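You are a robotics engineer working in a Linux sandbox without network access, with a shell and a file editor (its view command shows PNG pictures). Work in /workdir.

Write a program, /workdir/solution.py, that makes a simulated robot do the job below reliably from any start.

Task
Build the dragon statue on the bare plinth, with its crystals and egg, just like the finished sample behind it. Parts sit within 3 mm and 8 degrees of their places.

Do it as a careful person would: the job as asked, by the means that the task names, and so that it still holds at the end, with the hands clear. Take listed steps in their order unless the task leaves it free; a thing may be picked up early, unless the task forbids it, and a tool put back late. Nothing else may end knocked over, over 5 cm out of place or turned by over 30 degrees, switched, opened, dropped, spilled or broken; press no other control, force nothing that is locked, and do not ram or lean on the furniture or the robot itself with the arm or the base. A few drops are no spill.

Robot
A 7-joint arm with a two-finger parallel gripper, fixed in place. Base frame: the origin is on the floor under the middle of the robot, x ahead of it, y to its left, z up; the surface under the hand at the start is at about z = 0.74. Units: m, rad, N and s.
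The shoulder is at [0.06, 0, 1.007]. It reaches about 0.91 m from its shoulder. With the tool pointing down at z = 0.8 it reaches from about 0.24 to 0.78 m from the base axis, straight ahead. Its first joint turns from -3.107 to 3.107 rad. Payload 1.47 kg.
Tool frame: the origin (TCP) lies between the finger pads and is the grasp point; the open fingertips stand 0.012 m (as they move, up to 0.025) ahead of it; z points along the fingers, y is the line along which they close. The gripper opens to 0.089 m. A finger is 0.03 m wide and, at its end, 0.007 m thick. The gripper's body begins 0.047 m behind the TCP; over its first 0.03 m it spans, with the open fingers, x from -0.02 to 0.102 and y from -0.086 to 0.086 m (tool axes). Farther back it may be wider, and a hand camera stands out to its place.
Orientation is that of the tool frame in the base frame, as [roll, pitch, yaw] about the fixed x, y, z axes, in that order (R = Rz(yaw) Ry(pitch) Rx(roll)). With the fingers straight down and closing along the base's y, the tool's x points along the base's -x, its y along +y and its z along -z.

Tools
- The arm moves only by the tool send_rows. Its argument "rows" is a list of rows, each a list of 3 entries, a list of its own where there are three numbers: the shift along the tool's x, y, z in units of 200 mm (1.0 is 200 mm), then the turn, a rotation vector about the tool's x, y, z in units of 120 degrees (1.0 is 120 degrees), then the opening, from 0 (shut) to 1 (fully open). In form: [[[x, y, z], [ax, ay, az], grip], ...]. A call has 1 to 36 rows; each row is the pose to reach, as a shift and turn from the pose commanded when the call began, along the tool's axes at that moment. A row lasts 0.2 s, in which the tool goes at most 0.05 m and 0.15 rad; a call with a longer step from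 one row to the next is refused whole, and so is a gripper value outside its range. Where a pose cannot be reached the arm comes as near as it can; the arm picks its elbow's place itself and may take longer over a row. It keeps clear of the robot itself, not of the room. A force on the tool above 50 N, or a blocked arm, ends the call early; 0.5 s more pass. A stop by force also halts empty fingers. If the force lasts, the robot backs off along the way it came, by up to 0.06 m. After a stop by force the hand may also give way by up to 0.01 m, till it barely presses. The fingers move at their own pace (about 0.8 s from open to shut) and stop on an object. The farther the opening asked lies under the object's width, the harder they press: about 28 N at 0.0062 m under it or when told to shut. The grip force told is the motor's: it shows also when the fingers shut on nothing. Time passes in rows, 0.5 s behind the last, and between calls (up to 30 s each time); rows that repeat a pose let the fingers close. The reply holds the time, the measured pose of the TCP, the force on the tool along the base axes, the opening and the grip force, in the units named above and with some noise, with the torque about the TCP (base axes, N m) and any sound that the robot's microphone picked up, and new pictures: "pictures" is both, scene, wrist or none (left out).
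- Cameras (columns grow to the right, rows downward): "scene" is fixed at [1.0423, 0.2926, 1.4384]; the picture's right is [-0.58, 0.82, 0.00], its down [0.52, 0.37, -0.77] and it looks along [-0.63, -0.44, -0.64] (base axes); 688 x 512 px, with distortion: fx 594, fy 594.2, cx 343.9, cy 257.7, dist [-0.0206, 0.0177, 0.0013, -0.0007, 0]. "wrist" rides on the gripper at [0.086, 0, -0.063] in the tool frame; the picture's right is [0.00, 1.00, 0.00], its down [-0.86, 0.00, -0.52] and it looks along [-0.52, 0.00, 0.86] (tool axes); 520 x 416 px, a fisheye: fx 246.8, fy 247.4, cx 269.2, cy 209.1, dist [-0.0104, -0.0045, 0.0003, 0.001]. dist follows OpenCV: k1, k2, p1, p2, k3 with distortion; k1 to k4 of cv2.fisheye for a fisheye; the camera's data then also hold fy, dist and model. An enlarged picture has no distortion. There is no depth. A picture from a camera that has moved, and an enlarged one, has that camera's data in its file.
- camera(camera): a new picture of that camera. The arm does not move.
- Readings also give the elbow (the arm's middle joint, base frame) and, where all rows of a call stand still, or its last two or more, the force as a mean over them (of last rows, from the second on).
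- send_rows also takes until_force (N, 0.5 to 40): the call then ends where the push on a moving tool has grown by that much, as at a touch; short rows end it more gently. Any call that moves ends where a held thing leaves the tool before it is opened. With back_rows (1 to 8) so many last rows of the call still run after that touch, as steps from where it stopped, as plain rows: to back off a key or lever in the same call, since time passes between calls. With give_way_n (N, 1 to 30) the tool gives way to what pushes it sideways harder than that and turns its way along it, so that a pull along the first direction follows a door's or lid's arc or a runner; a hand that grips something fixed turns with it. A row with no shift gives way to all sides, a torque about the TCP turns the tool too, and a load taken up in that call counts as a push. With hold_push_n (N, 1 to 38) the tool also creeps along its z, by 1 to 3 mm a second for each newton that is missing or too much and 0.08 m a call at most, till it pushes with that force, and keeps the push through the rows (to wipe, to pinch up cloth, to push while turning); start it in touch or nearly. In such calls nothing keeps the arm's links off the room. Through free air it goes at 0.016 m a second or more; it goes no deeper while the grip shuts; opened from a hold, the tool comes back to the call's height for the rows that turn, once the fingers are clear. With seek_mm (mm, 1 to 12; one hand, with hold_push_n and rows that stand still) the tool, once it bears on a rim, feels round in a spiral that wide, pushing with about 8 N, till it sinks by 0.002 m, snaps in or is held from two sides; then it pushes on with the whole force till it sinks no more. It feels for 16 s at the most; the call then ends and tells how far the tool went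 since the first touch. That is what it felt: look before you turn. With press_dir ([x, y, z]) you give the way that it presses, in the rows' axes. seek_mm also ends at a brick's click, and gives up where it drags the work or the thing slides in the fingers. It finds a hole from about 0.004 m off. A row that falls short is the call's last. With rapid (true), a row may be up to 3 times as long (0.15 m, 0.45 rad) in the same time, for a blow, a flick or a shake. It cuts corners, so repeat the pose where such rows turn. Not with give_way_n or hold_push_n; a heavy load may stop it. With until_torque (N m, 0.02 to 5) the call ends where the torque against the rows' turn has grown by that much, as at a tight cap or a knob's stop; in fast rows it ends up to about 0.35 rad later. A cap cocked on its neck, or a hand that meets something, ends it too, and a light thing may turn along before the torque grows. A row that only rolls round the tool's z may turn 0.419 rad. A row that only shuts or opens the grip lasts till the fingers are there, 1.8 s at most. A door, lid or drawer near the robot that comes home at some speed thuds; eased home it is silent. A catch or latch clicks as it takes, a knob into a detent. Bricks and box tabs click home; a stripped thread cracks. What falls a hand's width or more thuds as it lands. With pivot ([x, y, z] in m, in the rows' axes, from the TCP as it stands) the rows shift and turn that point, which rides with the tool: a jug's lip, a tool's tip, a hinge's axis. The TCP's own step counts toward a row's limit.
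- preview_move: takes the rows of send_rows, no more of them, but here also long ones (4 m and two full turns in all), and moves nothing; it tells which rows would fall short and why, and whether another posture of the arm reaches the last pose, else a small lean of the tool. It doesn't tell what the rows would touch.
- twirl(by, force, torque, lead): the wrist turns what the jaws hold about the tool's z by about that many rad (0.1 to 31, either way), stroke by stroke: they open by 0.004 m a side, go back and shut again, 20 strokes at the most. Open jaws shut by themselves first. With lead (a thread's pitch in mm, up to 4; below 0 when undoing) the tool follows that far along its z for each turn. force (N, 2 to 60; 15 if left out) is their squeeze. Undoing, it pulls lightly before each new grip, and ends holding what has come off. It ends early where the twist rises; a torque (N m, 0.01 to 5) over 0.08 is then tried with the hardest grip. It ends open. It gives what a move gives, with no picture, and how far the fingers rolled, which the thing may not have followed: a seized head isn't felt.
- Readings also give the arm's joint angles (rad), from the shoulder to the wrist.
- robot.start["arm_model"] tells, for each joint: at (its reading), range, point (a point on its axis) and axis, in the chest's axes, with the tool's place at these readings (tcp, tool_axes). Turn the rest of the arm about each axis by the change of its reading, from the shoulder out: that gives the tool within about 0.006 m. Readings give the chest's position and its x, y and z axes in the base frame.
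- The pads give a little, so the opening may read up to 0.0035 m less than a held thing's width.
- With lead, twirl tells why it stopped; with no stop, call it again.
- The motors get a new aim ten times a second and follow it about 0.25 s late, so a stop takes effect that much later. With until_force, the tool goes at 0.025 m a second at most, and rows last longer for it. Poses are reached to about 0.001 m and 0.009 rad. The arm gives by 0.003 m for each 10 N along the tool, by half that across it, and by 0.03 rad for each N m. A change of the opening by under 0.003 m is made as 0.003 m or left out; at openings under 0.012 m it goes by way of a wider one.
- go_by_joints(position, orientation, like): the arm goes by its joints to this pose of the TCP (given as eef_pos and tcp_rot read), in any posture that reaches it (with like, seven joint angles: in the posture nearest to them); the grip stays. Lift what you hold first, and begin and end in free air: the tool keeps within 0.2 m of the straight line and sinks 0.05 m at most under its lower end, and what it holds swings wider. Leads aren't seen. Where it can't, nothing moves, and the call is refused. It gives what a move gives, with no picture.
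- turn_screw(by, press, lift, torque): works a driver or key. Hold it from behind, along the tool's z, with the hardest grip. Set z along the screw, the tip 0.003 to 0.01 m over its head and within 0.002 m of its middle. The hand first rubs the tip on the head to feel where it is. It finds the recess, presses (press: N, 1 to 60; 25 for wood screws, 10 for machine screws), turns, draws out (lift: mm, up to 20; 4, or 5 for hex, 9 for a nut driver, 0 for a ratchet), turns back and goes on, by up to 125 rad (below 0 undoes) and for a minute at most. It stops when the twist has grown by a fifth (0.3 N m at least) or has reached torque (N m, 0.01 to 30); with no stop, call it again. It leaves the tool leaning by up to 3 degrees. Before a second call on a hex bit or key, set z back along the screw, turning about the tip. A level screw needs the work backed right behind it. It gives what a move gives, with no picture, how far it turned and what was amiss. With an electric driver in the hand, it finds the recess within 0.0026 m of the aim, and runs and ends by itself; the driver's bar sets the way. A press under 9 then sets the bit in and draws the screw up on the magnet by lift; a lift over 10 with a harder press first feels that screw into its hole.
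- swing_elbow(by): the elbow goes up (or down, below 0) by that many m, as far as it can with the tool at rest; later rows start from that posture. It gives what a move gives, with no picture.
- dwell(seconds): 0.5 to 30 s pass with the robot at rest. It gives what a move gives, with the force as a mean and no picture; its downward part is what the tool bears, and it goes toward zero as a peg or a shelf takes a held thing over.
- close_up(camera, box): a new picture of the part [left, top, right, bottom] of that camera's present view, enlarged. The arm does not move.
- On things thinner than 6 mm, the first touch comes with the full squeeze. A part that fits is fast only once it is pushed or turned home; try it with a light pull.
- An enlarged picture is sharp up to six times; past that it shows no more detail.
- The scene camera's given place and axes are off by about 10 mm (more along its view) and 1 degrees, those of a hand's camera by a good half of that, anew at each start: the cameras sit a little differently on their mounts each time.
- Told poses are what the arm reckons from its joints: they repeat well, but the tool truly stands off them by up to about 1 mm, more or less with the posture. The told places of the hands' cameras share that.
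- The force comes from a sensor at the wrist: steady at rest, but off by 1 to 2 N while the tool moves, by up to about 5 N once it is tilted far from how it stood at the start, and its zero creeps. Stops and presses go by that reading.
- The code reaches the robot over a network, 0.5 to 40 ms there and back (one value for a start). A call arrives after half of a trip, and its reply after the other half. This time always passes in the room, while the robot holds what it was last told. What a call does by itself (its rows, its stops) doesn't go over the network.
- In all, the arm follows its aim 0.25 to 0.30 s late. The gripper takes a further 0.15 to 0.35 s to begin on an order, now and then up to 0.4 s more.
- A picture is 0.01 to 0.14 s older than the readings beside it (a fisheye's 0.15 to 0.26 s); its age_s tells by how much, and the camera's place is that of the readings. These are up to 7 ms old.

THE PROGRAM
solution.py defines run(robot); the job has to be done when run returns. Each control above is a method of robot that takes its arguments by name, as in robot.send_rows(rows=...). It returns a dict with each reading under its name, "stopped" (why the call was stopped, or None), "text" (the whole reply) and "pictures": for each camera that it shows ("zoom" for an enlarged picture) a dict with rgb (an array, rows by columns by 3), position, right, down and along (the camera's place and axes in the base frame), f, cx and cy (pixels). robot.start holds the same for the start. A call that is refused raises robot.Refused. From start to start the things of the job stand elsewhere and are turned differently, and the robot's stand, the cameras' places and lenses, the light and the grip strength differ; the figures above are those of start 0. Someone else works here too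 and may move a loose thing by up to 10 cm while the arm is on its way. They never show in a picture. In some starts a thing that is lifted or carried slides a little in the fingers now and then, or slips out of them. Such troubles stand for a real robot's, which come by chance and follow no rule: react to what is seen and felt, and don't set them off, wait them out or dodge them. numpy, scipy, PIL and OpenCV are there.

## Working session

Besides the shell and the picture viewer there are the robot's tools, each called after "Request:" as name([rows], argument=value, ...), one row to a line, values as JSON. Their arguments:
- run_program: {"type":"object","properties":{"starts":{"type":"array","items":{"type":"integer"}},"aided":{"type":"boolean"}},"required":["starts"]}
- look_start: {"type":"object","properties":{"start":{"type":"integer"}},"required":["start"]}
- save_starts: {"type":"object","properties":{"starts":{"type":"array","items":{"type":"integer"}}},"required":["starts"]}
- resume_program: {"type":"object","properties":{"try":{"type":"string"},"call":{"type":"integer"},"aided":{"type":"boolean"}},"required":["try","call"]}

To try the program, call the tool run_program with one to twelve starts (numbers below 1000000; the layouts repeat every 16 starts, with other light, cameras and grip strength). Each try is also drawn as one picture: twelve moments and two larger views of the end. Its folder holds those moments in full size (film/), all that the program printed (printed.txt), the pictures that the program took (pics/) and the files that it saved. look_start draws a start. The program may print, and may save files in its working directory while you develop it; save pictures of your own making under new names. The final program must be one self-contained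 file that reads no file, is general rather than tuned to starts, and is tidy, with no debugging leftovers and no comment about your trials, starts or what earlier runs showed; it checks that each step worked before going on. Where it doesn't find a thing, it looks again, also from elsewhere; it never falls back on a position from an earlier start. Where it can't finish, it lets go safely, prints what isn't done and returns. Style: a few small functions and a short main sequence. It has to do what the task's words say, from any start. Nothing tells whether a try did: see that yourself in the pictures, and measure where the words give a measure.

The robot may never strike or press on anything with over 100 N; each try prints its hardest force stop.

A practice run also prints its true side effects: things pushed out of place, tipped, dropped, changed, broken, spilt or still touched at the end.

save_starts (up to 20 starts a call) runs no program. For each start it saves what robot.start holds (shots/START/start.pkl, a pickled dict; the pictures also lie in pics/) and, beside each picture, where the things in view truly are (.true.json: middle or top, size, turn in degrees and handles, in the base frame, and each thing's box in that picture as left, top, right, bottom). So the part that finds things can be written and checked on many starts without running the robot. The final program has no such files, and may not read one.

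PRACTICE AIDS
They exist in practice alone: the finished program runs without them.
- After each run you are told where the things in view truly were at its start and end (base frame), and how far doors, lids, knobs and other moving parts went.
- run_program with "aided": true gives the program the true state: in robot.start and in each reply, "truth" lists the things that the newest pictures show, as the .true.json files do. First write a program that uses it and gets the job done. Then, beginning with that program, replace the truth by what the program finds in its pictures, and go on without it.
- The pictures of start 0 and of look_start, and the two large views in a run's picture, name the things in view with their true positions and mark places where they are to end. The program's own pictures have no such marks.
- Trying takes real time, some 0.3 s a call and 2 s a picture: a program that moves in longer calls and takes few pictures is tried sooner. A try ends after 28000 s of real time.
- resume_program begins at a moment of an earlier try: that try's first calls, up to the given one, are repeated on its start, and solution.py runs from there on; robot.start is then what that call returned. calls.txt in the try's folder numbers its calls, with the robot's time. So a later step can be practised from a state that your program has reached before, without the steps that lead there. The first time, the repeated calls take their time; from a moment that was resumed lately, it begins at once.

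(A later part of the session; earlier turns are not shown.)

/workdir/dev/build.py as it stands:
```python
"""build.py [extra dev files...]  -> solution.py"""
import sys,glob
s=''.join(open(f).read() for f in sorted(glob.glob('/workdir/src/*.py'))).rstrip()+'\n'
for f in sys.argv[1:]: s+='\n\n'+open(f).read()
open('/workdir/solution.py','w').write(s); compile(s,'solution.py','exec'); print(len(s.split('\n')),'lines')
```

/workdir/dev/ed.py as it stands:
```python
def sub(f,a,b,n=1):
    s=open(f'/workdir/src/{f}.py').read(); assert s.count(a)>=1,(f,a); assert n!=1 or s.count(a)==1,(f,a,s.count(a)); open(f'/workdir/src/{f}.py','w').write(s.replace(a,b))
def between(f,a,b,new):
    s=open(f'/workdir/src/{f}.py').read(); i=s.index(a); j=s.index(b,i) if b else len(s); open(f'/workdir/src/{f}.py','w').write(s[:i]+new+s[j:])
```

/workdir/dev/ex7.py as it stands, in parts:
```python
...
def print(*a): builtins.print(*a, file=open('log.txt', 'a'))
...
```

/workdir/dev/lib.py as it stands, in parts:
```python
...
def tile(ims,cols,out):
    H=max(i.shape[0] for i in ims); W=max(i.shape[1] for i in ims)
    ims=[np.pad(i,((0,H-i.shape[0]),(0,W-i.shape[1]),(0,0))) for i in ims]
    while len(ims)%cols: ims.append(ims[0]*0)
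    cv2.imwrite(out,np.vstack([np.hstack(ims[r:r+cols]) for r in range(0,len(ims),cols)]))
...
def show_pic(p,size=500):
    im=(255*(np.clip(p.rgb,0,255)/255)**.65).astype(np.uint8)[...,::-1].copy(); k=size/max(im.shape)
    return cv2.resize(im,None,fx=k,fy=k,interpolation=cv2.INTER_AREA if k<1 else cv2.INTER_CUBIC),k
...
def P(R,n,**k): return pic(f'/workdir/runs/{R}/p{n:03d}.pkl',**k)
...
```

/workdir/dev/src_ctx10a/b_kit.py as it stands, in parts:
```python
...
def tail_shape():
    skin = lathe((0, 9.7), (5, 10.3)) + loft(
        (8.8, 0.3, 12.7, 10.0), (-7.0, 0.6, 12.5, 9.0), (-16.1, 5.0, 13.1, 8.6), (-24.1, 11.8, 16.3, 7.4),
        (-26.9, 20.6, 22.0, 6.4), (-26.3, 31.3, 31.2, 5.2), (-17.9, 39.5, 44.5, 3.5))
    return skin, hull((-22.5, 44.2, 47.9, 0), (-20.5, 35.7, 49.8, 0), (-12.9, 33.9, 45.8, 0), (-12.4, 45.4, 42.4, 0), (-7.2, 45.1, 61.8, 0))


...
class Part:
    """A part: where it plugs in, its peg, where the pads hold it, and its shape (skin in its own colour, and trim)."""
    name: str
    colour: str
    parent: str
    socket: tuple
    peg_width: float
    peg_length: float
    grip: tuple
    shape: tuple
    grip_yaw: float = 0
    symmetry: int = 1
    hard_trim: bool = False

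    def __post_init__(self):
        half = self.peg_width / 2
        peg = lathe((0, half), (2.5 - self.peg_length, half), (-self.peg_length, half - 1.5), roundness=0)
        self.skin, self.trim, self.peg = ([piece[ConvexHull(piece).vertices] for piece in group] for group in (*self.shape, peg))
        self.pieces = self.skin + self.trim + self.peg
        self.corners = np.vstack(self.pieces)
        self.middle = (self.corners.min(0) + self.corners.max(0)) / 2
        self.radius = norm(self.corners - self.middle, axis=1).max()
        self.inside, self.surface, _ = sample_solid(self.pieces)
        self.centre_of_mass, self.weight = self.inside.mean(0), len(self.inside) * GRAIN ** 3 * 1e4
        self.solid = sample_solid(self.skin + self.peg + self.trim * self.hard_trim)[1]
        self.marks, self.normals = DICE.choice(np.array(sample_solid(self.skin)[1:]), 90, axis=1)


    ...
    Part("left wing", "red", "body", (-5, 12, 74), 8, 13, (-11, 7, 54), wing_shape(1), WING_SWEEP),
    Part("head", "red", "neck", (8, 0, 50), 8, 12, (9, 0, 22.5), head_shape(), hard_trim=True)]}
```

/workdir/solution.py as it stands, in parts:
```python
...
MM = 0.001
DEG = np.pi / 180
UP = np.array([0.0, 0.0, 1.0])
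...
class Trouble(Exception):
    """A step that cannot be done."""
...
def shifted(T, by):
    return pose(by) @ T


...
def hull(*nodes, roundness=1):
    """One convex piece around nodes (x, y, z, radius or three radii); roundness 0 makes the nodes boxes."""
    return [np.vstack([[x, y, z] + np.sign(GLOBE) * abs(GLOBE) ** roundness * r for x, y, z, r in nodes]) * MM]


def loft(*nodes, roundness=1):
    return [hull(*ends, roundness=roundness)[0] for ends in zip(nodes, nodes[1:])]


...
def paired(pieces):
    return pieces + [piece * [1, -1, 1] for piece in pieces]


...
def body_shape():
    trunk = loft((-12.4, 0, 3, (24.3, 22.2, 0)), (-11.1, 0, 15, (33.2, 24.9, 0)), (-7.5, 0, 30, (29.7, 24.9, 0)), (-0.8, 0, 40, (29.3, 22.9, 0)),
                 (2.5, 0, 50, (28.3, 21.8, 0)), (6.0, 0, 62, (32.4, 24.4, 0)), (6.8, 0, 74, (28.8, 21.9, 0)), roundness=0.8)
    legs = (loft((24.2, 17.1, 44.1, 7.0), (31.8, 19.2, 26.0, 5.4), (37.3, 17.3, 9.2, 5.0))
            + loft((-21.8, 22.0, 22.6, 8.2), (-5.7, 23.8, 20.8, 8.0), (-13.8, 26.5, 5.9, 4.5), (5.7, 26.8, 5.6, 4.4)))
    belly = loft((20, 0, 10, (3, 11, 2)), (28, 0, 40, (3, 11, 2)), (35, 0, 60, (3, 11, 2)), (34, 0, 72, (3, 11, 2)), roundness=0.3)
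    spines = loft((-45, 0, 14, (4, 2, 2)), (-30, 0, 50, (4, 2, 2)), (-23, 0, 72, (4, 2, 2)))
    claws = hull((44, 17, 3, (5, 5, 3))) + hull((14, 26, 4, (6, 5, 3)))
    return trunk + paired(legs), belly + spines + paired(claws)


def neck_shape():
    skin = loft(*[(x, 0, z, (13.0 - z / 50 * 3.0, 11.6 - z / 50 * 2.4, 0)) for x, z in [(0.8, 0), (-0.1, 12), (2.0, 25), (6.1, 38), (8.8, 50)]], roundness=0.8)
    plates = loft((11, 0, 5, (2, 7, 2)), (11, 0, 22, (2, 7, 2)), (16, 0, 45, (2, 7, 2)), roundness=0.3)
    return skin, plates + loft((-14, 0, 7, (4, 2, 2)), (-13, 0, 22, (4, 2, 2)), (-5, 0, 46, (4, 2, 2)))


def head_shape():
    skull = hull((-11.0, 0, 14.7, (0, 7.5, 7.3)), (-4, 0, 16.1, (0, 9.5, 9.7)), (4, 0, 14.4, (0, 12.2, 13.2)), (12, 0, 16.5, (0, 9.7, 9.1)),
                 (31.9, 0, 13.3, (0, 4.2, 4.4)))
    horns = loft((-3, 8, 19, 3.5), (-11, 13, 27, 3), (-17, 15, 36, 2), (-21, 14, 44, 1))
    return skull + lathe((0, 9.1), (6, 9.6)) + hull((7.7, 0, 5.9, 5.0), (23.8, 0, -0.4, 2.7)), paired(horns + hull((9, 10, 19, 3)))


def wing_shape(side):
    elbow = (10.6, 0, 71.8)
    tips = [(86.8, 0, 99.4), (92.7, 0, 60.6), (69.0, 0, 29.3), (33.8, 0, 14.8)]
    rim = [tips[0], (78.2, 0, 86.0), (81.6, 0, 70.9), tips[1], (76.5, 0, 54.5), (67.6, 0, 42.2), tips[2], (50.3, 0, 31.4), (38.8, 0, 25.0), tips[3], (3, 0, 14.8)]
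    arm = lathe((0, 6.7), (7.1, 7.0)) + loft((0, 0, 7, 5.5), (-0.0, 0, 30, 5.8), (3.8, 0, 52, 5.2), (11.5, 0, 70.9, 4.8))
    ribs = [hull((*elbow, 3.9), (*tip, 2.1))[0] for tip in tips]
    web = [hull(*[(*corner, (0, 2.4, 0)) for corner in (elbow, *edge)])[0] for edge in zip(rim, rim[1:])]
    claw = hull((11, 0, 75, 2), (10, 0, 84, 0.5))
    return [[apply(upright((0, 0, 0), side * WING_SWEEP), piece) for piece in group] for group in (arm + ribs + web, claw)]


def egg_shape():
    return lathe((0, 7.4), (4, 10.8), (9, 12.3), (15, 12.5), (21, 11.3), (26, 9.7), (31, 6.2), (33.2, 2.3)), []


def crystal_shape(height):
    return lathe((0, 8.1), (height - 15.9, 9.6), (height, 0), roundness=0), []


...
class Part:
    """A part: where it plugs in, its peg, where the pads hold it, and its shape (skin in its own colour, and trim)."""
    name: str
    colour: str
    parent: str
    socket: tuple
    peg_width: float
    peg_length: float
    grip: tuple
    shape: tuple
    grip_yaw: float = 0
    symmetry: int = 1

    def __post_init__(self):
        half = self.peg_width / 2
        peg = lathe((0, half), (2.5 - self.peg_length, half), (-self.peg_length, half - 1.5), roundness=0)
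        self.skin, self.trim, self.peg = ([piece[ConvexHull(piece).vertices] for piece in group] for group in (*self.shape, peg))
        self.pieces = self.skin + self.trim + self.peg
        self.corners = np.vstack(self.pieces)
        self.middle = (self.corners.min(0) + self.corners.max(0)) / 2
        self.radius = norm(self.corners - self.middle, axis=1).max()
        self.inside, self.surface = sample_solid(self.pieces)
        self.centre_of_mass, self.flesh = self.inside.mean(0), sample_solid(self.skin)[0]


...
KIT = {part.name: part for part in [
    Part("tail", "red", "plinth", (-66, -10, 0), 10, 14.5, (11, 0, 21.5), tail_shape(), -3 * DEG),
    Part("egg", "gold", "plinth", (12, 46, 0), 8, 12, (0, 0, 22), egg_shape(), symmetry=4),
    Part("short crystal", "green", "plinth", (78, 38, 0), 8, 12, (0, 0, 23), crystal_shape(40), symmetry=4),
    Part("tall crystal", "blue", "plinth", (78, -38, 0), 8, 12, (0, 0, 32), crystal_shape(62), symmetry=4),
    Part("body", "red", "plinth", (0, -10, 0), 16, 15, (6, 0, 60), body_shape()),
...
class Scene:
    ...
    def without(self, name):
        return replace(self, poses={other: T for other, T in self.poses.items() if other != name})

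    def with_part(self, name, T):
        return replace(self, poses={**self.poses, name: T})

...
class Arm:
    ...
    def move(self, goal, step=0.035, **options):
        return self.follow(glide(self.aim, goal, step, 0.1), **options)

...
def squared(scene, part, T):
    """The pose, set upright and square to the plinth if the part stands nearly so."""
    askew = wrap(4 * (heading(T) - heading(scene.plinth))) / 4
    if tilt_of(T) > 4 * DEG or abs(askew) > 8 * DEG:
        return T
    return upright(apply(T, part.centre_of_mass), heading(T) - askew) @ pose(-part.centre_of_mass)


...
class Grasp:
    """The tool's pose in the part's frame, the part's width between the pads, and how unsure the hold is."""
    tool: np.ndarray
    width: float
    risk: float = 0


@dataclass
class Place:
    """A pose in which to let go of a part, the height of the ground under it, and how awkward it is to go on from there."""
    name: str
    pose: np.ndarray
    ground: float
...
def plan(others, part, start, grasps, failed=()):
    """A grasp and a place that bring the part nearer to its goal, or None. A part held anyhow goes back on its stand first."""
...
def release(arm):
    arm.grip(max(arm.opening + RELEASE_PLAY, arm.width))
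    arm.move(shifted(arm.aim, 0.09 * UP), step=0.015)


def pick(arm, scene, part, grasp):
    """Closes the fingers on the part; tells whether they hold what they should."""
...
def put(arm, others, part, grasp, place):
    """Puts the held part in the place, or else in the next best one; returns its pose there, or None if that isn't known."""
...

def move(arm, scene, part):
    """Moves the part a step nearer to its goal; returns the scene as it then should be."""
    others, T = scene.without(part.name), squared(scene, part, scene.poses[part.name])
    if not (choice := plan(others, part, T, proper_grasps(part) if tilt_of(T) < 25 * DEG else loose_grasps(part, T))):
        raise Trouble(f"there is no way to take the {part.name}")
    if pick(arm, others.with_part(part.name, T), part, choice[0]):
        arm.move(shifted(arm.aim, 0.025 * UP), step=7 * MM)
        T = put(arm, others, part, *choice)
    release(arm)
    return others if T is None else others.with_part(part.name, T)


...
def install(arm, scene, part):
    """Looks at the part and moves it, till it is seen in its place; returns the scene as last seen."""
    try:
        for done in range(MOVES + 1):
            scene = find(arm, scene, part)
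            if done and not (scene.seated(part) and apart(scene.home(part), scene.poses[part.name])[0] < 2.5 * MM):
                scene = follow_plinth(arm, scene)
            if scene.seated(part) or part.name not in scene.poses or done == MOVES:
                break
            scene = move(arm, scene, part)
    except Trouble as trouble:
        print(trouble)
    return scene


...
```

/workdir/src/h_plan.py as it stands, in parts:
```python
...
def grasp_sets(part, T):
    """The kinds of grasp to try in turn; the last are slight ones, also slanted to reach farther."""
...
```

```bash
cd /workdir && cp -r src dev/src_ctx11a && cat dev/ed.py dev/plib.py dev/sumy.py && cat dev/ex13.py dev/ex17.py dev/hooks.py
```

```text
def sub(f,a,b,n=1):
    s=open(f'/workdir/src/{f}.py').read(); assert s.count(a)>=1,(f,a); assert n!=1 or s.count(a)==1,(f,a,s.count(a)); open(f'/workdir/src/{f}.py','w').write(s.replace(a,b))
def between(f,a,b,new):
    s=open(f'/workdir/src/{f}.py').read(); i=s.index(a); j=s.index(b,i) if b else len(s); open(f'/workdir/src/{f}.py','w').write(s[:i]+new+s[j:])
exec(open('/workdir/dev/lib.py').read())
from collections import Counter
def with_posts(sc,R):
    for n in ('left wing','right wing'):
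        T=load(R+'/after_tail.pkl')[0]['poses'].get(n)
        if T is not None: sc=sc.with_stand(KIT[n],T)
    return sc
def down(T): return '%.0f/%.0f'%(tilt_of(T)/DEG,np.degrees(np.arctan2(T[2,1],T[2,0])))
def say(part,T,c):
    if not c: return 'NONE'
    g,pl=c; return f'[{pl.name} c{pl.cost:.0f} {norm(lean_of(T@g.tool))/DEG:.0f}>{norm(lean_of(pl.pose@g.tool))/DEG:.0f} w{g.width/MM:.0f} r{g.risk:.1f} z{(apply(pl.pose,part.solid)[:,2].min()-.756)/MM:.0f}]'
def clean(name,pl=upright((0.64,-0.14,0.784),np.pi/2)):
    sc=Scene(.74,{},{},np.zeros((0,3))).with_block('board',pl@pose((0,.02,-.028)),BOARD_SIZE).with_block('plinth',pl,PLINTH_SIZE)
    st=stands(pl); g=goals(pl); order=list(KIT)
    for n in KIT:
        sc=sc.with_stand(KIT[n],st[n])
        if n!=name: sc=sc.with_part(n,g[n] if order.index(n)<order.index(name) else st[n])
    return sc
def classes(part,n=400):
    rests=settle(part,pose(turn=Rotation.random(n,1).as_rotvec())); left=np.ones(n,bool); out=[]
    while left.any() and len(out)<6:
        alike=(rests[:,2]@rests[:,2].T>np.cos(10*DEG))&left; k=alike.sum(1).argmax(); out.append((rests[k],alike[k].mean())); left&=~alike[k]
    return out
def cases(names,runs='023'):
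  seen=set()
  for f in sorted(glob.glob(f'runs/{runs}*/k*_identify.pkl')):
    d=NS(**load(f)); R=os.path.dirname(f); tr=truth_of(P(R[5:],d.n),d.part)
    if d.part not in names or (R,d.part) in seen or not tr or norm(apply(d.pose,np.array(OFFS[d.part])*MM)-tr['centre'])>5*MM or tilt_of(d.pose)<.4: continue
    seen.add((R,d.part)); part=KIT[d.part]; others=with_posts(Scene(**d.others),R); T=d.pose; gap=others.ground_gap(apply(T,part.solid))
    if gap<2*MM: T=shifted(T,-gap*UP)
    yield R,part,others,T
"""sumy.py run-glob part[,part]  -> one line per install"""
import sys,glob,re,numpy as np
def vec(s): return np.array(s.split(),float)
for d in sorted(glob.glob('runs/'+sys.argv[1])):
    cur=None; out=[]
    for l in open(d+'/log.txt'):
        w=l.split()
        if len(w)<2: continue
        k=w[1]; e=None
        if k=='====': cur=[d[-3:].strip('t')+' '+' '.join(w[2:-2])+' @'+w[0][:-2]+':']; out.append(cur); continue
        if cur is None: continue
        m=re.search(r'tilt ([\d.]+) \| err \[(.*?)\] true yaw \S+ tilt (\d+)',l)
        bad=m and (np.linalg.norm(vec(m[2]))>4.5 or abs(float(m[1])-float(m[3]))>8)
        sh=re.search(r' (\d\.\d\d) ',l)
        if k in('locate','identify','fit_in_hand'): e={'l':'L','i':'I','f':'H'}[k[0]]+sh[1][1:]+('t%.0f'%float(m[1]) if m and k!='fit_in_hand' and float(m[1])>5 else '')+('!' if bad else '')
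        elif k=='plan':
            m=re.search(r'plan (\w+).*?lean (\d+).*?width (\d+).*?risk (\d+)',l); p=re.search(r'pick lean (\d+)',l)
            e='NONE' if not m else (f'[{m[1]} {p[1]}>{m[2]} w{m[3]} r{m[4]}]' if p and m[4]!='0' else f'[{m[1][0]}]' if p else f'>{m[1][0]}{m[2] if int(m[2])>9 else ""}')
        elif k=='pick': e='P' if w[2]=='True' else 'Px'+w[4]
        elif k=='plug_in': e='in' if w[2]=='True' else 'inX'
        elif k=='set_down': e='down'
        elif k=='INJECT': e='DROP'
        elif k=='see_in_hand': e='GONE'
        elif k in('SHORT','REFUSED'): e=k[:3]
        elif k=='STOP': e='left' if 'left the tool' in l else 'STOP'
        elif k=='seated': e='OK' if w[2]=='True' else 'FAIL'
        elif k in('LOST','Traceback'): e=k
        if e: cur.append(e)
    for c in out:
        if any(n in c[0] for n in sys.argv[2].split(',')) and (len(sys.argv)>3 or len(c)>9 or c[-1]!='OK'):
            s=' '.join(c); print(s.replace('[g] P ','',1) if len(sys.argv)<4 else s)
OFFS = {'tail': (-9.4, 17.6, 19.5), 'egg': (0, 0, 11.6), 'short crystal': (0, 0, 13.9), 'tall crystal': (0, 0, 25), 'body': (2.1, 0, 29.4), 'neck': (2.7, 0, 18.1),
        'right wing': (-36.9, -21.6, 42.7), 'left wing': (-36.9, 22, 42.7), 'head': (5.3, 0, 16.1)}
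CAP = 3000
def vs(part, T):
    t = STATE['truth'].get(tname(part.name))
    if T is None: return 'None; truth %s' % (t and (np.array(t['centre']) / MM, t['tilt']),)
    s = f'{T[:3,3]/MM} yaw {heading(T)/DEG:.0f} tilt {tilt_of(T)/DEG:.1f}'
    if t: s += f" | err {(apply(T, np.array(OFFS[part.name]) * MM) - t['centre'])/MM} true yaw {t['yaw']} tilt {t['tilt']} age {STATE['t']-t['t']:.0f}"
    return s
def plain(r): return dict(floor=r.floor, poses=r.poses, blocks=r.blocks, clutter=r.clutter)
def keep(kind, **d):
    STATE['k'] = STATE.get('k', 0) + 1; pickle.dump(dict(d, t=STATE['t'], n=STATE['n'], call=STATE['calls']), open('k%03d_%s.pkl' % (STATE['k'], kind), 'wb')); return 'k%d' % STATE['k']
spy_on('locate', lambda r, arm, others, part, guess: f'{part.name} {r.share:.2f} {vs(part, r.pose)} p{STATE["n"]}')
spy_on('identify', lambda r, arm, others, part, lump: f'{part.name} {r.share:.2f} {vs(part, r.pose)} p{STATE["n"]} ' + keep('identify', others=plain(others), part=part.name, lump=lump, pose=r.pose))
spy_on('survey', lambda r, *a: ' '.join(f"{n}:{norm(apply(T, np.array(OFFS[n]) * MM) - STATE['truth'][tname(n)]['centre'])/MM:.1f}" if tname(n) in STATE['truth'] else n for n, T in r.poses.items()) + f' clutter {len(r.clutter)}')
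def show_plan(r, others, part, start, grasps, failed=()):
    k = '' if all(g.risk == 0 for g in grasps) and r and r[1].name == 'goal' else keep('plan', others=plain(others), part=part.name, start=start, choice=r and (r[0].tool, r[0].width, r[1].pose))
    if not r: return 'NONE %s %s' % (failed, k)
    g, pl = r; a = pl.pose @ g.tool
    s = f'{pl.name} cost {pl.cost:.1f} rise {(pl.pose[2,3]-pl.ground)/MM:.0f} lean {norm(lean_of(a))/DEG:.0f} roll {roll_of(a):.1f} width {g.width/MM:.1f} risk {g.risk:.1f} {failed} {k}'
    if start is not None: s += f' | pick lean {norm(lean_of(start @ g.tool))/DEG:.0f} roll {roll_of(start @ g.tool):.1f} of {len(grasps)}'
    return s
spy_on('plan', show_plan)
spy_on('pick', lambda r, arm, scene, part, grasp: f'{r} opening {arm.opening/MM:.1f} of {grasp.width/MM:.1f} call {STATE["calls"]}')
def show_fit(r, part, grasp, pictures, others):
    d = r.pose @ grasp.tool; tip = np.array([0, 0, -part.peg_length * MM])
    k = keep('hand', others=plain(others), part=part.name, tool=grasp.tool, width=grasp.width, risk=grasp.risk, pose=r.pose, pictures=[p.n for p in pictures])
    return f'{r.share:.2f} {r.hits} tip {(apply(r.pose, tip) - apply(inv(grasp.tool), tip))/MM} turn {turn_of(d)/DEG} open {pictures[-1].opening/MM:.1f} {vs(part, pictures[-1].tcp @ r.pose)} {k}'
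spy_on('fit_in_hand', show_fit)
spy_on('see_in_hand', lambda r, *a: r is None and 'GONE')
_fit = fit
def fit(*a, **k):
    r = _fit(*a, **k)
    if STATE.get('inspect'): log('      inspect', a[0].name, '%.2f' % r.share, vs(a[0], r.pose), 'off', (inv(STATE['inspect'].home(a[0])) @ r.pose)[:3, 3] / MM)
    return r
spy_on('sink', lambda r, *a: '%.1f' % (r / MM))
spy_on('plug_in', lambda r, *a: str(r))
spy_on('set_down', lambda r, *a: str(r))
spy_on('follow_plinth', lambda r, arm, scene: f'moved {(r.plinth - scene.plinth)[:3,3]/MM} {wrap(heading(r.plinth)-heading(scene.plinth))/DEG:.1f}')
_inspect = inspect
def inspect(arm, scene):
    STATE['inspect'] = scene; r = _inspect(arm, scene); STATE['inspect'] = None; log('INSPECT', r); return r
class Capped(Exception): pass
_find = find
def find(arm, scene, part):
    if STATE['t'] > CAP: raise Capped()
    STATE['part'] = part.name
    return _find(arm, scene, part)
_install = install
def install(arm, scene, part):
    log('====', part.name, 'call', STATE.get('calls')); r = _install(arm, scene, part)
    pickle.dump((plain(r), arm.hand_camera.mount, arm.hand_camera.gains, arm.room_camera.mount, arm.room_camera.gains), open('after_%s.pkl' % part.name.replace(' ', '_'), 'wb'))
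    if part.name in r.poses:
        d = inv(r.home(part)) @ r.poses[part.name]; log('  seated', r.seated(part), d[:3, 3] / MM, turn_of(d) / DEG, 'call', STATE['calls'])
    else: log('  LOST')
    return r
_run = run
def run(robot):
    try: _run(Spy(robot))
    except Exception: log(traceback.format_exc())
    log('END')
CAP = 5500
INJ = {'todo': None, 'count': 0}
def skip_names(rng): return ['body', 'neck'] if rng.random() < 0.5 else ['neck'] if rng.random() < 0.5 else ['body']
_pick = pick
def pick(arm, scene, part, grasp):
    if INJ['todo'] is None:
        INJ['rng'] = np.random.default_rng(int(abs(arm.room_camera.first.eye[0]) * 1e5)); skip = skip_names(INJ['rng'])
        INJ['todo'] = ['body', *(str(INJ['rng'].choice(g)) for g in (['tail', 'tail', 'egg'], ['neck', 'head', 'head', 'left wing', 'right wing']))]
    INJ['loose'] = grasp.risk > 0 and (part, scene.poses[part.name])
    r = _pick(arm, scene, part, grasp); INJ['loose'] = None
    INJ['count'] = int(INJ['rng'].choice([2, 2, 3, 5, 6, 6])) if r and part.name in INJ['todo'] else 0
    if INJ['count']: INJ['todo'].remove(part.name)
    return r
_grip = Arm.grip
def grip(self, width):
    if not INJ.get('loose') or width: return _grip(self, width)
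    a = self.room_camera.photograph(self.tcp[:3, 3], 0.06).n; _grip(self, width); f = self.force
    b = self.room_camera.photograph(self.tcp[:3, 3], 0.06).n
    log('   closed p%d p%d opening %.1f force' % (a, b, self.opening / MM), f, vs(*INJ['loose']))
Arm.grip = grip
_send2 = Arm.send
def send(self, path, **options):
    if INJ['count'] and holding(self):
        INJ['count'] -= 1
        if not INJ['count']:
            k = int(INJ['rng'].integers(1, len(path) + 1))
            _send2(self, path[:k], **options)
            self.robot.send_rows(rows=[[[0, 0, 0], [0, 0, 0], min(1, (self.opening + 0.006) / MAX_OPENING)]] * 3)
            _send2(self, [self.aim]); log('INJECT drop', STATE['part'], self.tcp[:3, 3] / MM, 'opening %.1f' % (self.opening / MM), 'call', STATE['calls'])
            return 'dropped'
    return _send2(self, path, **options)
Arm.send = send
import pickle, builtins, time, traceback
np.set_printoptions(precision=1, suppress=True, linewidth=200)
STATE = {'n': 0, 'reply': None, 'truth': {}}
def log(*a): builtins.print('%6.1f' % STATE.get('t', 0), *a, file=open('log.txt', 'a'))
def tname(n): return {'left wing': 'left dragon wing', 'right wing': 'right dragon wing'}.get(n, n if 'crystal' in n else 'dragon ' + n)
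class Spy:
    def __init__(self, robot): self._r = robot
    def __getattr__(self, k):
        v = getattr(self._r, k)
        if k in ('start', 'Refused'): return v
        def call(**kw):
            try: r = v(**kw)
            except self._r.Refused as e: log('      REFUSED', k, {a: np.round(b, 2).tolist() for a, b in kw.items() if a not in ('rows', 'camera')}, 'q', STATE['reply'].get('joint angles'), str(e)[:300]); raise
            STATE['reply'] = r; STATE['t'] = r.get('t', STATE.get('t', 0)); STATE['calls'] = STATE.get('calls', 0) + 1
            for t in r.get('truth') or []: STATE['truth'][t['name']] = dict(t, t=STATE['t'])
            if r.get('sound'): log('      SOUND', r['sound'])
            if r.get('stopped') and 'as much as was asked' not in r['stopped']: log('      STOP', k, r['stopped'][:150])
            return r
        return call
_photo = Camera.photograph
def photograph(self, centre=None, radius=None):
    p = _photo(self, centre, radius); STATE['n'] += 1; p.n = STATE['n']
    d = dict(p.lens, tcp=p.tcp, opening=p.opening, mount=p.mount, gains=self.gains, truth=STATE['reply'].get('truth'))
    d['rgb'] = cv2.imencode('.png', d['rgb'])[1]
    pickle.dump(d, open('p%03d.pkl' % STATE['n'], 'wb'))
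    return p
Camera.photograph = photograph
def spy_on(name, show):
    f = globals()[name]
    def g(*a, **k):
        t = time.process_time(); r = f(*a, **k); s = show(r, *a, **k)
        if s: log(name, s, '(%.1fs)' % (time.process_time() - t))
        return r
    globals()[name] = g
spy_on('calibrate', lambda r, *a: f'{r[0][:3,3]/MM} {heading(r[0])/DEG:.2f} mount {r[1][:3,3]/MM} {turn_of(r[1])/DEG} share {r[2]:.2f}')
spy_on('match_plinth', lambda r, p, c, span, *a: span > .1 and f'{r[0]:.2f} {r[1][:3,3]/MM} {heading(r[1])/DEG:.1f}')
_send = Arm.send
def send(self, path, **options):
    before = self.aim; stop = _send(self, path, **options)
    if stop == "the arm fell short":
        r = STATE['reply']
        log('      SHORT', 'from', before[:3, 3] / MM, 'roll %.2f' % roll_of(before), 'goal', path[-1][:3, 3] / MM, 'roll %.2f lean' % roll_of(path[-1]), lean_of(path[-1]) / DEG, 'spare %.0f' % (spare_reach(path[-1]) / MM),
            'at', self.tcp[:3, 3] / MM, 'roll %.2f' % roll_of(self.tcp), r['text'][:700].replace('\n', ' | '))
    return stop
Arm.send = send
```

```bash
cd /workdir && cat > /tmp/e1.py <<'EOF'
exec(open('/workdir/dev/ed.py').read())
sub('b_kit','''    return skin, hull((-22.5, 44.2, 47.9, 0), (-20.5, 35.7, 49.8, 0), (-12.9, 33.9, 45.8, 0), (-12.4, 45.4, 42.4, 0), (-7.2, 45.1, 61.8, 0))
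''','''    return skin, hull((-22.5, 44.2, 47.9, 0), (-20.5, 35.7, 49.8, 0), (-12.9, 33.9, 45.8, 0), (-12.4, 45.4, 42.4, 0), (-7.2, 45.1, 61.8, 0)), []
''')
sub('b_kit','belly + spines + paired(claws)\n','belly + spines + paired(claws), []\n')
sub('b_kit','(-5, 0, 46, (4, 2, 2)))\n','(-5, 0, 46, (4, 2, 2))), []\n')
sub('b_kit','''    horns = loft((-3, 8, 19, 3.5), (-11, 13, 27, 3), (-17, 15, 36, 2), (-21, 14, 44, 1))
''','''    horns = paired(loft((-3, 8, 19, 3.5), (-11, 13, 27, 3), (-17, 15, 36, 2), (-21, 14, 44, 1)) + hull((9, 10, 19, 3)))
''')
sub('b_kit','paired(horns + hull((9, 10, 19, 3)))\n','horns, horns\n')
sub('b_kit','''    web = [hull(*[(*corner, (0, 2.4, 0)) for corner in (elbow, *edge)])[0] for edge in zip(rim, rim[1:])]
''','''    web, fan = ([hull(*[(*corner, (0, 2.4, 0)) for corner in (elbow, *edge)])[0] for edge in zip(line, line[1:])] for line in (rim, tips))
''')
sub('b_kit','(arm + ribs + web, claw)]','(arm + ribs + web, claw, fan)]')
sub('b_kit','(33.2, 2.3)), []\n','(33.2, 2.3)), [], []\n')
sub('b_kit','roundness=0), []\n','roundness=0), [], []\n')
sub('b_kit','''its peg, where the pads hold it, and its shape (skin in its own colour, and trim)."""''','''its peg, where the pads hold it, and its shape.

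    The shape is the skin in the part's own colour, the trim in other colours, and what the pads bear on besides the skin."""''')
sub('b_kit','    hard_trim: bool = False\n','')
sub('b_kit','self.skin, self.trim, self.peg = (','self.skin, self.trim, hard, self.peg = (')
sub('b_kit','self.trim * self.hard_trim','hard')
sub('b_kit',', hard_trim=True','')
sub('h_plan','''    risk: float = 0


@dataclass
class Place''','''    risk: float = 0

    def like(self, other):
        return abs(self.tool[:3, 1] @ other.tool[:3, 1]) > np.cos(15 * DEG) and abs(self.width - other.width) < 8 * MM


@dataclass
class Place''')
between('i_hand','def move(arm, scene, part):',None,'''def move(arm, scene, part, missed):
    """Moves the part a step nearer to its goal; returns the scene as it then should be, without the part if its pose is unsure.

    `missed` keeps the loose grasps that have failed since the part was last held."""
    others, start, end = scene.without(part.name), squared(scene, part, scene.poses[part.name]), None
    sets = ([grasp for grasp in grasps if not any(map(grasp.like, missed))] for grasps in grasp_sets(part, start))
    if not (choice := next(filter(None, (plan(others, part, start, grasps) for grasps in sets)), None)):
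        raise Trouble(f"there is no way to take the {part.name}")
    if pick(arm, others.with_part(part.name, start), part, choice[0]):
        missed.clear()
        arm.move(shifted(arm.aim, 0.025 * UP), step=7 * MM)
        end = put(arm, others, part, *choice)
    elif choice[0].risk > 0:
        missed.append(choice[0])
    release(arm)
    return others if end is None else others.with_part(part.name, end)


''')
sub('j_job','''returns the scene as last seen."""
    try:''','''returns the scene as last seen."""
    missed = []
    try:''')
sub('j_job','scene = move(arm, scene, part)','scene = move(arm, scene, part, missed)')
EOF
python3 /tmp/e1.py && python3 dev/build.py && python3 -c "
import solution as s
for p in s.KIT.values(): print(p.name,len(p.solid),len(p.surface))
" && cat dev/lib.py | head -60 && python3 dev/sumy.py '027*' wing
```

```text
1642 lines
tail 875 958
egg 453 453
short crystal 513 513
tall crystal 745 745
body 5425 5787
neck 962 1042
right wing 2290 2188
left wing 2344 2226
head 741 741
import pickle,glob,sys,os,time
from types import SimpleNamespace as NS
def src(*names):
    for n in names: exec(compile(open(f'/workdir/src/{n}.py').read(),n,'exec'),globals())
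src(*[os.path.basename(f)[:-3] for f in sorted(glob.glob('/workdir/src/*.py'))])
np.set_printoptions(precision=2,suppress=True,linewidth=170)
def load(f): return pickle.load(open(f,'rb'))
def pic(f,mount=None,gains=None):
    d=load(f); tcp=d['tcp']
    if d['rgb'].ndim<3: d['rgb']=cv2.imdecode(d['rgb'],1)
    if mount is None: mount=d.get('mount')
    if np.shape(tcp)==(3,): T=np.eye(4); T[:3,:3]=d['R']; T[:3,3]=tcp; tcp=T
    p=Picture(d,tcp,d.get('opening',.089),np.eye(4),d.get('gains',1) if gains is None else gains); p.name=f; p.data=d
    if mount is not None: p.mount=mount
    return p
STANDS = {"head": (-20, 180, 90), "tail": (-90, -170, 90), "left wing": (95, 260, 90), "right wing": (50, -170, 90), "egg": (-110, 295, 90),
          "short crystal": (-10, 290, 90), "tall crystal": (-110, -290, 90), "neck": (-10, -270, 180), "body": (-105, 200, 90)}
def stands(plinth):
    B=plinth@upright((0,0,0),-np.pi/2)
    return {n:B@upright(np.array([x,y,-10])*MM,a*DEG) for n,(x,y,a) in STANDS.items()}
SOCK={"tail":("plinth",(-66,-10,0)),"egg":("plinth",(12,46,0)),"short crystal":("plinth",(78,38,0)),"tall crystal":("plinth",(78,-38,0)),"body":("plinth",(0,-10,0)),
      "neck":("body",(21,0,74)),"right wing":("body",(-5,-12,74)),"left wing":("body",(-5,12,74)),"head":("neck",(8,0,50))}
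def goals(plinth):
    g={'plinth':plinth}
    for n,(p,s) in SOCK.items(): g[n]=g[p]@pose(np.array(s)*MM)
    return g
def dataset(name,runs=None):
    """(picture, nominal pose, world) for every modelling view of the part"""
    out=[]; order=list(SOCK)
    for run,(pl,m) in load('/workdir/dev/sets.pkl').items():
        if runs and run[:3] not in runs: continue
        for f in sorted(glob.glob(f'/workdir/runs/{run}/{name.replace(" ","")}*.pkl')):
            w=stands(pl)
            if run.startswith('012'):
                g=goals(pl)
                for n in order[:order.index(name)+('_g' in f)]: w[n]=g[n]
            out.append((pic(f,m),w[name],scene_of(w,pl)))
    return out
def gridview(p,T,a,b,ra,rb,off=0,px=6):
    A,B=np.meshgrid(np.arange(ra[0],ra[1],1/px),np.arange(rb[1],rb[0],-1/px)); a,b=np.array(a,float),np.array(b,float)
    im=np.nan_to_num(p.sample(apply(T,(A[...,None]*a+B[...,None]*b+off*np.cross(a,b))*MM))); im=(255*(im/255)**.7).astype(np.uint8)[...,::-1].copy(); g=im.copy()
    for v in range(-200,200,10):
        x=int(round((v-ra[0])*px)); y=int(round((rb[1]-v)*px))
        cv2.line(g,(x,0),(x,9999),(255,255,0) if v else (255,255,255),1); cv2.line(g,(0,y),(9999,y),(255,255,0) if v else (255,255,255),1)
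    im=cv2.addWeighted(im,.75,g,.25,0)
    for v in range(-200,200,10):
        cv2.putText(im,str(v),(int((v-ra[0])*px)+1,im.shape[0]-3),0,.35,(0,255,255),1); cv2.putText(im,str(v),(1,int((rb[1]-v)*px)-2),0,.35,(0,255,255),1)
    d=apply(inv(T),p.camera[:3,3])*1000; cv2.putText(im,'%s cam %d %d %d'%(p.name.split('/')[-1][:-4],*d),(25,12),0,.4,(255,255,255),1)
    return im
def tile(ims,cols,out):
    H=max(i.shape[0] for i in ims); W=max(i.shape[1] for i in ims)
    ims=[np.pad(i,((0,H-i.shape[0]),(0,W-i.shape[1]),(0,0))) for i in ims]
    while len(ims)%cols: ims.append(ims[0]*0)
    cv2.imwrite(out,np.vstack([np.hstack(ims[r:r+cols]) for r in range(0,len(ims),cols)]))
def pickview(name,tag): return [d for d in dataset(name) if d[0].name.endswith(tag+'.pkl')][0][:2]
X,Y,Z=np.eye(3)

def scene_of(w,pl=None,seated=None):
    blocks={n:block_under(T,STAND_SIZE) for n,T in w.items() if abs(T[2,3]-.774)<.004}
    if pl is not None: blocks['plinth']=block_under(pl,PLINTH_SIZE); blocks['board']=block_under(pl@pose((0,.02,-.028)),BOARD_SIZE)
110 left wing @3229: L.97 DROP GONE I.85t92 [goal 45>59 w77 r11] P left I.85t92 [goal 45>59 w77 r11] P H.88 >b58 down I.82t87 [stand 45>46 w76 r5] P left GONE I.83t71 NONE NONE [board 32>50 w15 r13] P H.88 down I.79t86 [stand 36>50 w77 r10] Px66.0 I.82t85 [stand 27>60 w77 r4] P H.93 >s64 in L.93 [g] P H.71! H.82 NONE down I.84t92 [board 18>30 w65 r6] P H.89 down I.85t90 [stand 27>63 w76 r5] Px66.5 I.81t91 [stand 36>56 w76 r5] P H.88 >s58 left inX I.89t119 [board 36>62 w75 r11] Px63.6 I.82t94 [board 36>45 w67 r5] P H.71 H.71 NONE left down I.86t91 [board 0>3 w65 r8] P H.88 down I.81t90 FAIL
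110 left wing @5225: L.86t90 [stand 54>37 w76 r5] left Px66.0 I.82t87 [stand 45>43 w76 r5] Px65.5 I.81t91 [stand 45>53 w78 r7] P H.91 >s54 in Traceback
111 right wing @1889: L.86 H.93 >g DROP I.88t90 [board 0>10 w67 r5] P H.92 down I.87t85 [stand 63>36 w78 r6] P H.95 >b45 left I.76t70 NONE NONE NONE NONE FAIL
111 right wing @2481: L.78t70 NONE NONE NONE NONE FAIL
111 right wing @2641: L.79t71 NONE NONE NONE NONE FAIL
111 right wing @2661: L.78t71 NONE NONE NONE NONE FAIL
111 right wing @2744: L.79t71 NONE NONE NONE NONE FAIL
111 right wing @2761: L.80t71 NONE NONE NONE NONE FAIL
112 left wing @1481: L.15t6! I.83t94 [board 9>16 w74 r8] Px63.1 I.85t67 [board 0>29 w74 r11] Px59.7 SHO I.80t81 [board 0>22 w64 r12] Px77.5 I.82t81 [board 0>22 w64 r12] P DROP GONE I.86t91 [board 0>14 w77 r8] P H.92 down I.84t85 [stand 45>41 w76 r5] P H.95 >s47 in L.91t8 H.94 >g in L.94 OK
113 right wing @2487: L.94 H.61! H.90 >g19 in L.86 OK
113 left wing @2632: L.95 H.86 NONE down I.81t106 [board 18>36 w74 r12] Px64.0 I.83t98 [board 0>27 w15 r6] P H.94 down I.85t84 [stand 45>40 w76 r5] P left left GONE I.80t96 NONE NONE NONE NONE FAIL
113 left wing @3230: L.82t96 NONE NONE NONE NONE FAIL
113 left wing @4640: L.81t96 NONE NONE NONE NONE FAIL
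113 left wing @4657: L.83t96 NONE NONE NONE NONE FAIL
113 left wing @4726: L.82t96 NONE NONE NONE NONE FAIL
113 left wing @4742: L.80t96 NONE NONE NONE NONE FAIL
115 right wing @2289: L.90 DROP GONE I.83t76 [board 0>19 w41 r10] Px33.1 I.79t75 [board 0>20 w41 r10] Px30.4 left I.77t81 [board 0>17 w75 r11] Px54.5 I.81t79 [board 0>19 w41 r12] Px33.1 I.82t80 NONE [stand 18>62 w77 r16] Px66.5 I.80t79 [board 0>20 w75 r11] Px64.4 I.81t78 [board 0>20 w75 r11] Px60.0 I.83t84 [board 0>17 w75 r10] Px66.0 I.85t81 [board 0>19 w75 r10] Px67.2 I.82t80 [board 0>20 w75 r11] Px62.1 I.88t80 [board 9>29 w76 r12] Px62.1 I.86t80 [board 0>22 w75 r11] Px43.9 STOP I.85t87 [stand 36>51 w77 r11] Px65.5 I.83t86 FAIL
115 right wing @4517: L.86t86 [stand 63>25 w76 r10] left Px64.4 I.80t79 [board 9>25 w45 r12] Px24.4 I.84t78 [board 0>21 w41 r13] Px30.8 I.81t87 [board 0>15 w44 r11] Px34.0 I.66t87 [board 27>35 w14 r6] P H.66 H.71 down I.82t85 [stand 54>41 w78 r5] P H.95 >s43 in L.91t8 H.87 >g in Traceback
117 right wing @2937: L.96 left I.86t69 NONE NONE NONE NONE FAIL
117 left wing @3067: L.95 left GONE I.82t116 [board 0>27 w75 r8] Px64.3 I.51t81! I.82t91 [board 0>3 w76 r9] left Px65.6 I.79t90 NONE [board 0>3 w76 r10] left Px65.6 I.82t90 [board 0>3 w77 r11] Px64.3 I.80t90 NONE [board 0>3 w77 r9] P H.93 down I.83t88 [stand 36>53 w76 r5] P H.90 >s30 inX H.93 >s33 inX H.90 >g38 inX H.90 >g38 inX H.92 NONE down I.95t21 [g] P H.77! >g17 inX H.93 >g21 in L.83 OK
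117 right wing @4566: L.95t52 NONE [stand 9>61 w14 r11] P H.97 >s61 inX H.87 NONE down I.63t94 NONE [board 36>56 w67 r10] P left GONE I.55t91! I.66t43! NONE NONE NONE NONE FAIL
117 right wing @5247: L.43t49! I.70t37! NONE NONE NONE [stand 28>11 w10 r11] Px0.0 I.87t73 [board 27>47 w78 r5] P H.93 down Traceback
118 left wing @1483: L.94 H.93 >g DROP I.82t104 NONE NONE NONE [board 59>41 w41 r14] Px30.1 I.78t16! NONE NONE NONE [stand 53>58 w8 r13] Px20.5 I.87t98 [board 0>24 w16 r10] P H.88! down I.86t86 [stand 27>59 w76 r5] P H.96 >s62 in L.91t6 [g] P H.93 >g in L.93 OK
119 left wing @1759: L.89 DROP GONE I.80t95 [board 9>11 w77 r4] P H.90 down I.87t89 [stand 45>44 w76 r5] left Px65.3 I.87t88 [stand 45>43 w76 r6] Px66.0 I.82t90 [stand 36>54 w77 r9] Px66.5 I.80t83 [stand 45>38 w77 r9] Px66.0 I.81t81 [stand 36>45 w75 r6] Px66.0 I.80t79 [stand 27>53 w75 r7] Px65.6 I.84t73 [stand 27>47 w75 r7] Px64.8 I.81t74 [stand 36>39 w75 r7] Px65.6 I.80t75 [stand 27>49 w75 r7] Px65.6 I.81t75 [stand 36>39 w75 r9] left Px64.4 I.81t75 [stand 45>31 w75 r9] Px65.3 I.80t76 [stand 45>32 w75 r8] Px61.5 left I.81t73 FAIL
119 left wing @3565: L.79t73 [stand 18>55 w76 r10] left Px63.6 I.80t73 [stand 9>64 w76 r10] Px65.6 I.82t73 [stand 9>64 w76 r11] Px66.8 I.78t71 [board 0>25 w75 r12] Px67.2 I.81t72 [stand 9>63 w75 r12] Px67.2 I.84t74 [board 0>23 w75 r13] Px63.6 left I.83t75 [board 0>22 w41 r11] left Px29.9 I.79t87 NONE [board 0>20 w65 r12] P H.91 down I.81t90 [stand 54>45 w78 r4] P H.88 >s44 in L.92t8 H.90 >g in L.93 OK
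```

```bash
cd /workdir && cat dev/t59.py && for s in 111 113 117; do echo == $s; grep -n "wing" runs/027_start$s/log.txt | grep -E "identify|INJECT" | cut -c1-220 | head -8; done
```

```text
exec(open("/workdir/dev/plib.py").read())
def chain(others,part,T):
    s=down(T); ok=False
    for step in range(4):
        t=time.time(); j,c=next(((j,c) for j,G in enumerate(grasp_sets(part,T)) if (c:=plan(others,part,T,G))),(9,None)); s+=f' set{j} '+say(part,T,c)+'%.0fs'%(time.time()-t)
        if not c or c[1].name!='board': ok=bool(c); break
        P_=c[1].pose; turn=P_.copy(); turn[:3,3]=0; rest=settle(part,turn[None]); low=apply(P_,part.solid)[:,2].min()
        T=laid(part,np.r_[apply(P_,part.centre_of_mass)[:2],.784 if low>.783 and abs(apply(inv(others.plinth),apply(P_,part.centre_of_mass))[0])<.1 else .774 if low>.773 else .756][None],rest)[0]; s+=' '+down(P_)+'~'+down(T)
    return ok,s
for name in sys.argv[1].split(','):
  for R in sorted(glob.glob('runs/'+sys.argv[2])):
    seen=set()
    for f in sorted(glob.glob(R+'/k*_plan.pkl')):
        d=NS(**load(f))
        if d.part==name and d.start is not None and tilt_of(d.start)>.5 and d.n not in seen and len(seen)<int(sys.argv[3]):
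            seen.add(d.n); print(R[-2:],f[-13:-9],name,*chain(Scene(**d.others),KIT[name],d.start),flush=True)
== 111
153:1947.6 INJECT drop right wing [ 547.7 -261.9  948.6] opening 0.0 call 1223
154:2007.0 identify right wing 0.88 [ 789.1 -171.1  747.3] yaw 71 tilt 90.1 | err [-0.  -0.6 -0.3] true yaw -109.0 tilt 90 age 0 p290 k30 (15.4s)
163:2161.5 identify right wing 0.87 [578.5  67.7 774.9] yaw 18 tilt 85.1 | err [-1.  -0.2 -0.1] true yaw -162.0 tilt 85 age 0 p316 k33 (13.9s)
173:2325.0 identify right wing 0.76 [ 594.9 -313.4  765.7] yaw 45 tilt 70.5 | err [ 0.3 -0.4 -0.5] true yaw -136.0 tilt 70 age 0 p342 k37 (16.7s)
== 113
202:2762.7 identify left wing 0.81 [655.3 -16.  771.9] yaw -33 tilt 105.6 | err [-0.1  0.6  0.5] true yaw 148.0 tilt 106 age 0 p409 k44 (16.7s)
208:2885.9 identify left wing 0.83 [664.2 -29.4 768.1] yaw -41 tilt 98.4 | err [0.5 1.4 0.4] true yaw 139.0 tilt 100 age 0 p428 k46 (16.3s)
217:3053.9 identify left wing 0.85 [623.8  58.2 774.4] yaw -98 tilt 84.4 | err [2.1 0.2 0.3] true yaw 82.0 tilt 85 age 0 p454 k49 (16.8s)
227:3188.0 identify left wing 0.80 [ 759.2 -202.1  749.8] yaw 20 tilt 96.0 | err [-1.4 -0.1 -0.4] true yaw -160.0 tilt 96 age 0 p473 k51 (7.7s)
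== 117
226:3027.0 identify right wing 0.86 [ 692.2 -361.6  822.8] yaw 63 tilt 68.6 | err [-0.7  1.2  0.6] true yaw -116.0 tilt 68 age 0 p438 k50 (12.1s)
241:3176.7 identify left wing 0.82 [754.  53. 786.] yaw 41 tilt 115.6 | err [-2.1  0.5  2.7] true yaw -139.0 tilt 116 age 0 p461 k55 (13.6s)
247:3321.8 identify left wing 0.51 [753.9  41.3 761.8] yaw -149 tilt 81.3 | err [ 18.8  25.9 -33.8] true yaw -121.0 tilt 92 age 0 p486 k57 (24.3s)
248:3356.0 identify left wing 0.82 [750.6  38.9 765.1] yaw 60 tilt 90.8 | err [-2.2  0.6  1.7] true yaw -121.0 tilt 92 age 0 p492 k58 (11.8s)
255:3467.0 identify left wing 0.79 [745.   31.3 764.3] yaw 64 tilt 90.1 | err [-1.6 -0.   1.2] true yaw -117.0 tilt 92 age 0 p511 k60 (12.1s)
263:3580.0 identify left wing 0.82 [739.5  25.3 764.7] yaw 68 tilt 90.5 | err [-2.   0.5  1.3] true yaw -113.0 tilt 92 age 0 p530 k63 (12.0s)
269:3689.2 identify left wing 0.80 [738.3  21.3 764.9] yaw 70 tilt 90.3 | err [-1.7  0.7  1.6] true yaw -110.0 tilt 92 age 0 p549 k65 (11.8s)
279:3870.5 identify left wing 0.83 [576.5  80.6 779.8] yaw 147 tilt 88.1 | err [ 1.1 -0.8  1.9] true yaw -33.0 tilt 88 age 0 p581 k69 (26.2s)
```

```bash
cd /workdir && sed -n 60,120p dev/lib.py; nproc; free -g; df -h /workdir | tail -1
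```

```text
    if pl is not None: blocks['plinth']=block_under(pl,PLINTH_SIZE); blocks['board']=block_under(pl@pose((0,.02,-.028)),BOARD_SIZE)
    return Scene(.74,dict(w),blocks,np.zeros((0,3)))

def inhand(runs='017'):
    for run in sorted(glob.glob(f'/workdir/runs/{runs}*')):
        if not os.path.exists(run+'/rec.pkl'): continue
        for name,r in load(run+'/rec.pkl').items():
            r=NS(**r); r.run=run; r.name=name; r.part=KIT[name]; r.scene=Scene(.74,r.others[0],r.others[1] if isinstance(r.others[1],dict) else dict(enumerate(r.others[1])),np.zeros((0,3)))
            r.pic=lambda k,r=r: pic(f'{r.run}/p{getattr(r,k):03d}.pkl')
            yield r
def tname(n): return {'left wing': 'left dragon wing', 'right wing': 'right dragon wing'}.get(n, n if 'crystal' in n else 'dragon ' + n)
def truth_in(p,name): return ([t for t in p.data['truth'] if t['name']==tname(name)]+[None])[0]
def show_pic(p,size=500):
    im=(255*(np.clip(p.rgb,0,255)/255)**.65).astype(np.uint8)[...,::-1].copy(); k=size/max(im.shape)
    return cv2.resize(im,None,fx=k,fy=k,interpolation=cv2.INTER_AREA if k<1 else cv2.INTER_CUBIC),k
def dots(im,u,col):
    for x,y in u: cv2.circle(im,(int(x*8),int(y*8)),7,col,-1,cv2.LINE_AA,3)
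OFFS = {'tail': (-9.4, 17.6, 19.5), 'egg': (0, 0, 11.6), 'short crystal': (0, 0, 13.9), 'tall crystal': (0, 0, 25), 'body': (2.1, 0, 29.4), 'neck': (2.7, 0, 18.1),
        'right wing': (-36.9, -21.6, 42.7), 'left wing': (-36.9, 22, 42.7), 'head': (5.3, 0, 16.1)}
def tname(n): return {'left wing': 'left dragon wing', 'right wing': 'right dragon wing'}.get(n, n if 'crystal' in n else 'dragon ' + n)
def truth_of(p,name):
    return next((t for t in p.data.get('truth') or [] if t['name']==tname(name)),None)
def P(R,n,**k): return pic(f'/workdir/runs/{R}/p{n:03d}.pkl',**k)
def overlay(p,part,T,scene,W=300):
    im=(255*(np.clip(p.rgb,0,255)/255)**.7).astype(np.uint8)[...,::-1].copy()
    u=p.project(apply(T,part.corners)); c=(u.min(0)+u.max(0))/2; h=np.ptp(u,axis=0).max()*.65; s=W/(2*h)
    im=cv2.warpAffine(im,np.array([[s,0,W/2-s*c[0]],[0,s,W/2-s*c[1]]]),(W,W),flags=cv2.INTER_CUBIC)
    for points,across,colour in contours(part,T,p,scene,1.5*MM):
        if len(points):
            found,clear=find_edges(p,points,across,1.5*MM,colour); ok=clear&(norm(found-points,axis=1)<.9*MM)
            for q,o in zip((p.project(points)-c)*s+W/2,ok): cv2.circle(im,(int(q[0]),int(q[1])),1,(0,255,0) if o else (255,255,0),-1)
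    return im
2
               total        used        free      shared  buff/cache   available
Mem:               3           0           2           0           1           3
Swap:              0           0           0
/dev/vda        252G   18G   64G  22% /
```

```bash
cd /workdir && cat > /tmp/v1.py <<'EOF'
exec(open('/workdir/dev/plib.py').read())
ims=[]
for R,ns in [('027_start111',(340,342)),('027_start117',(435,438)),('027_start113',(471,473))]:
    for n in ns: ims.append(show_pic(P(R,n),380)[0])
tile(ims,3,'v/a.png')
EOF
python3 /tmp/v1.py
```

```text
(no output)
```

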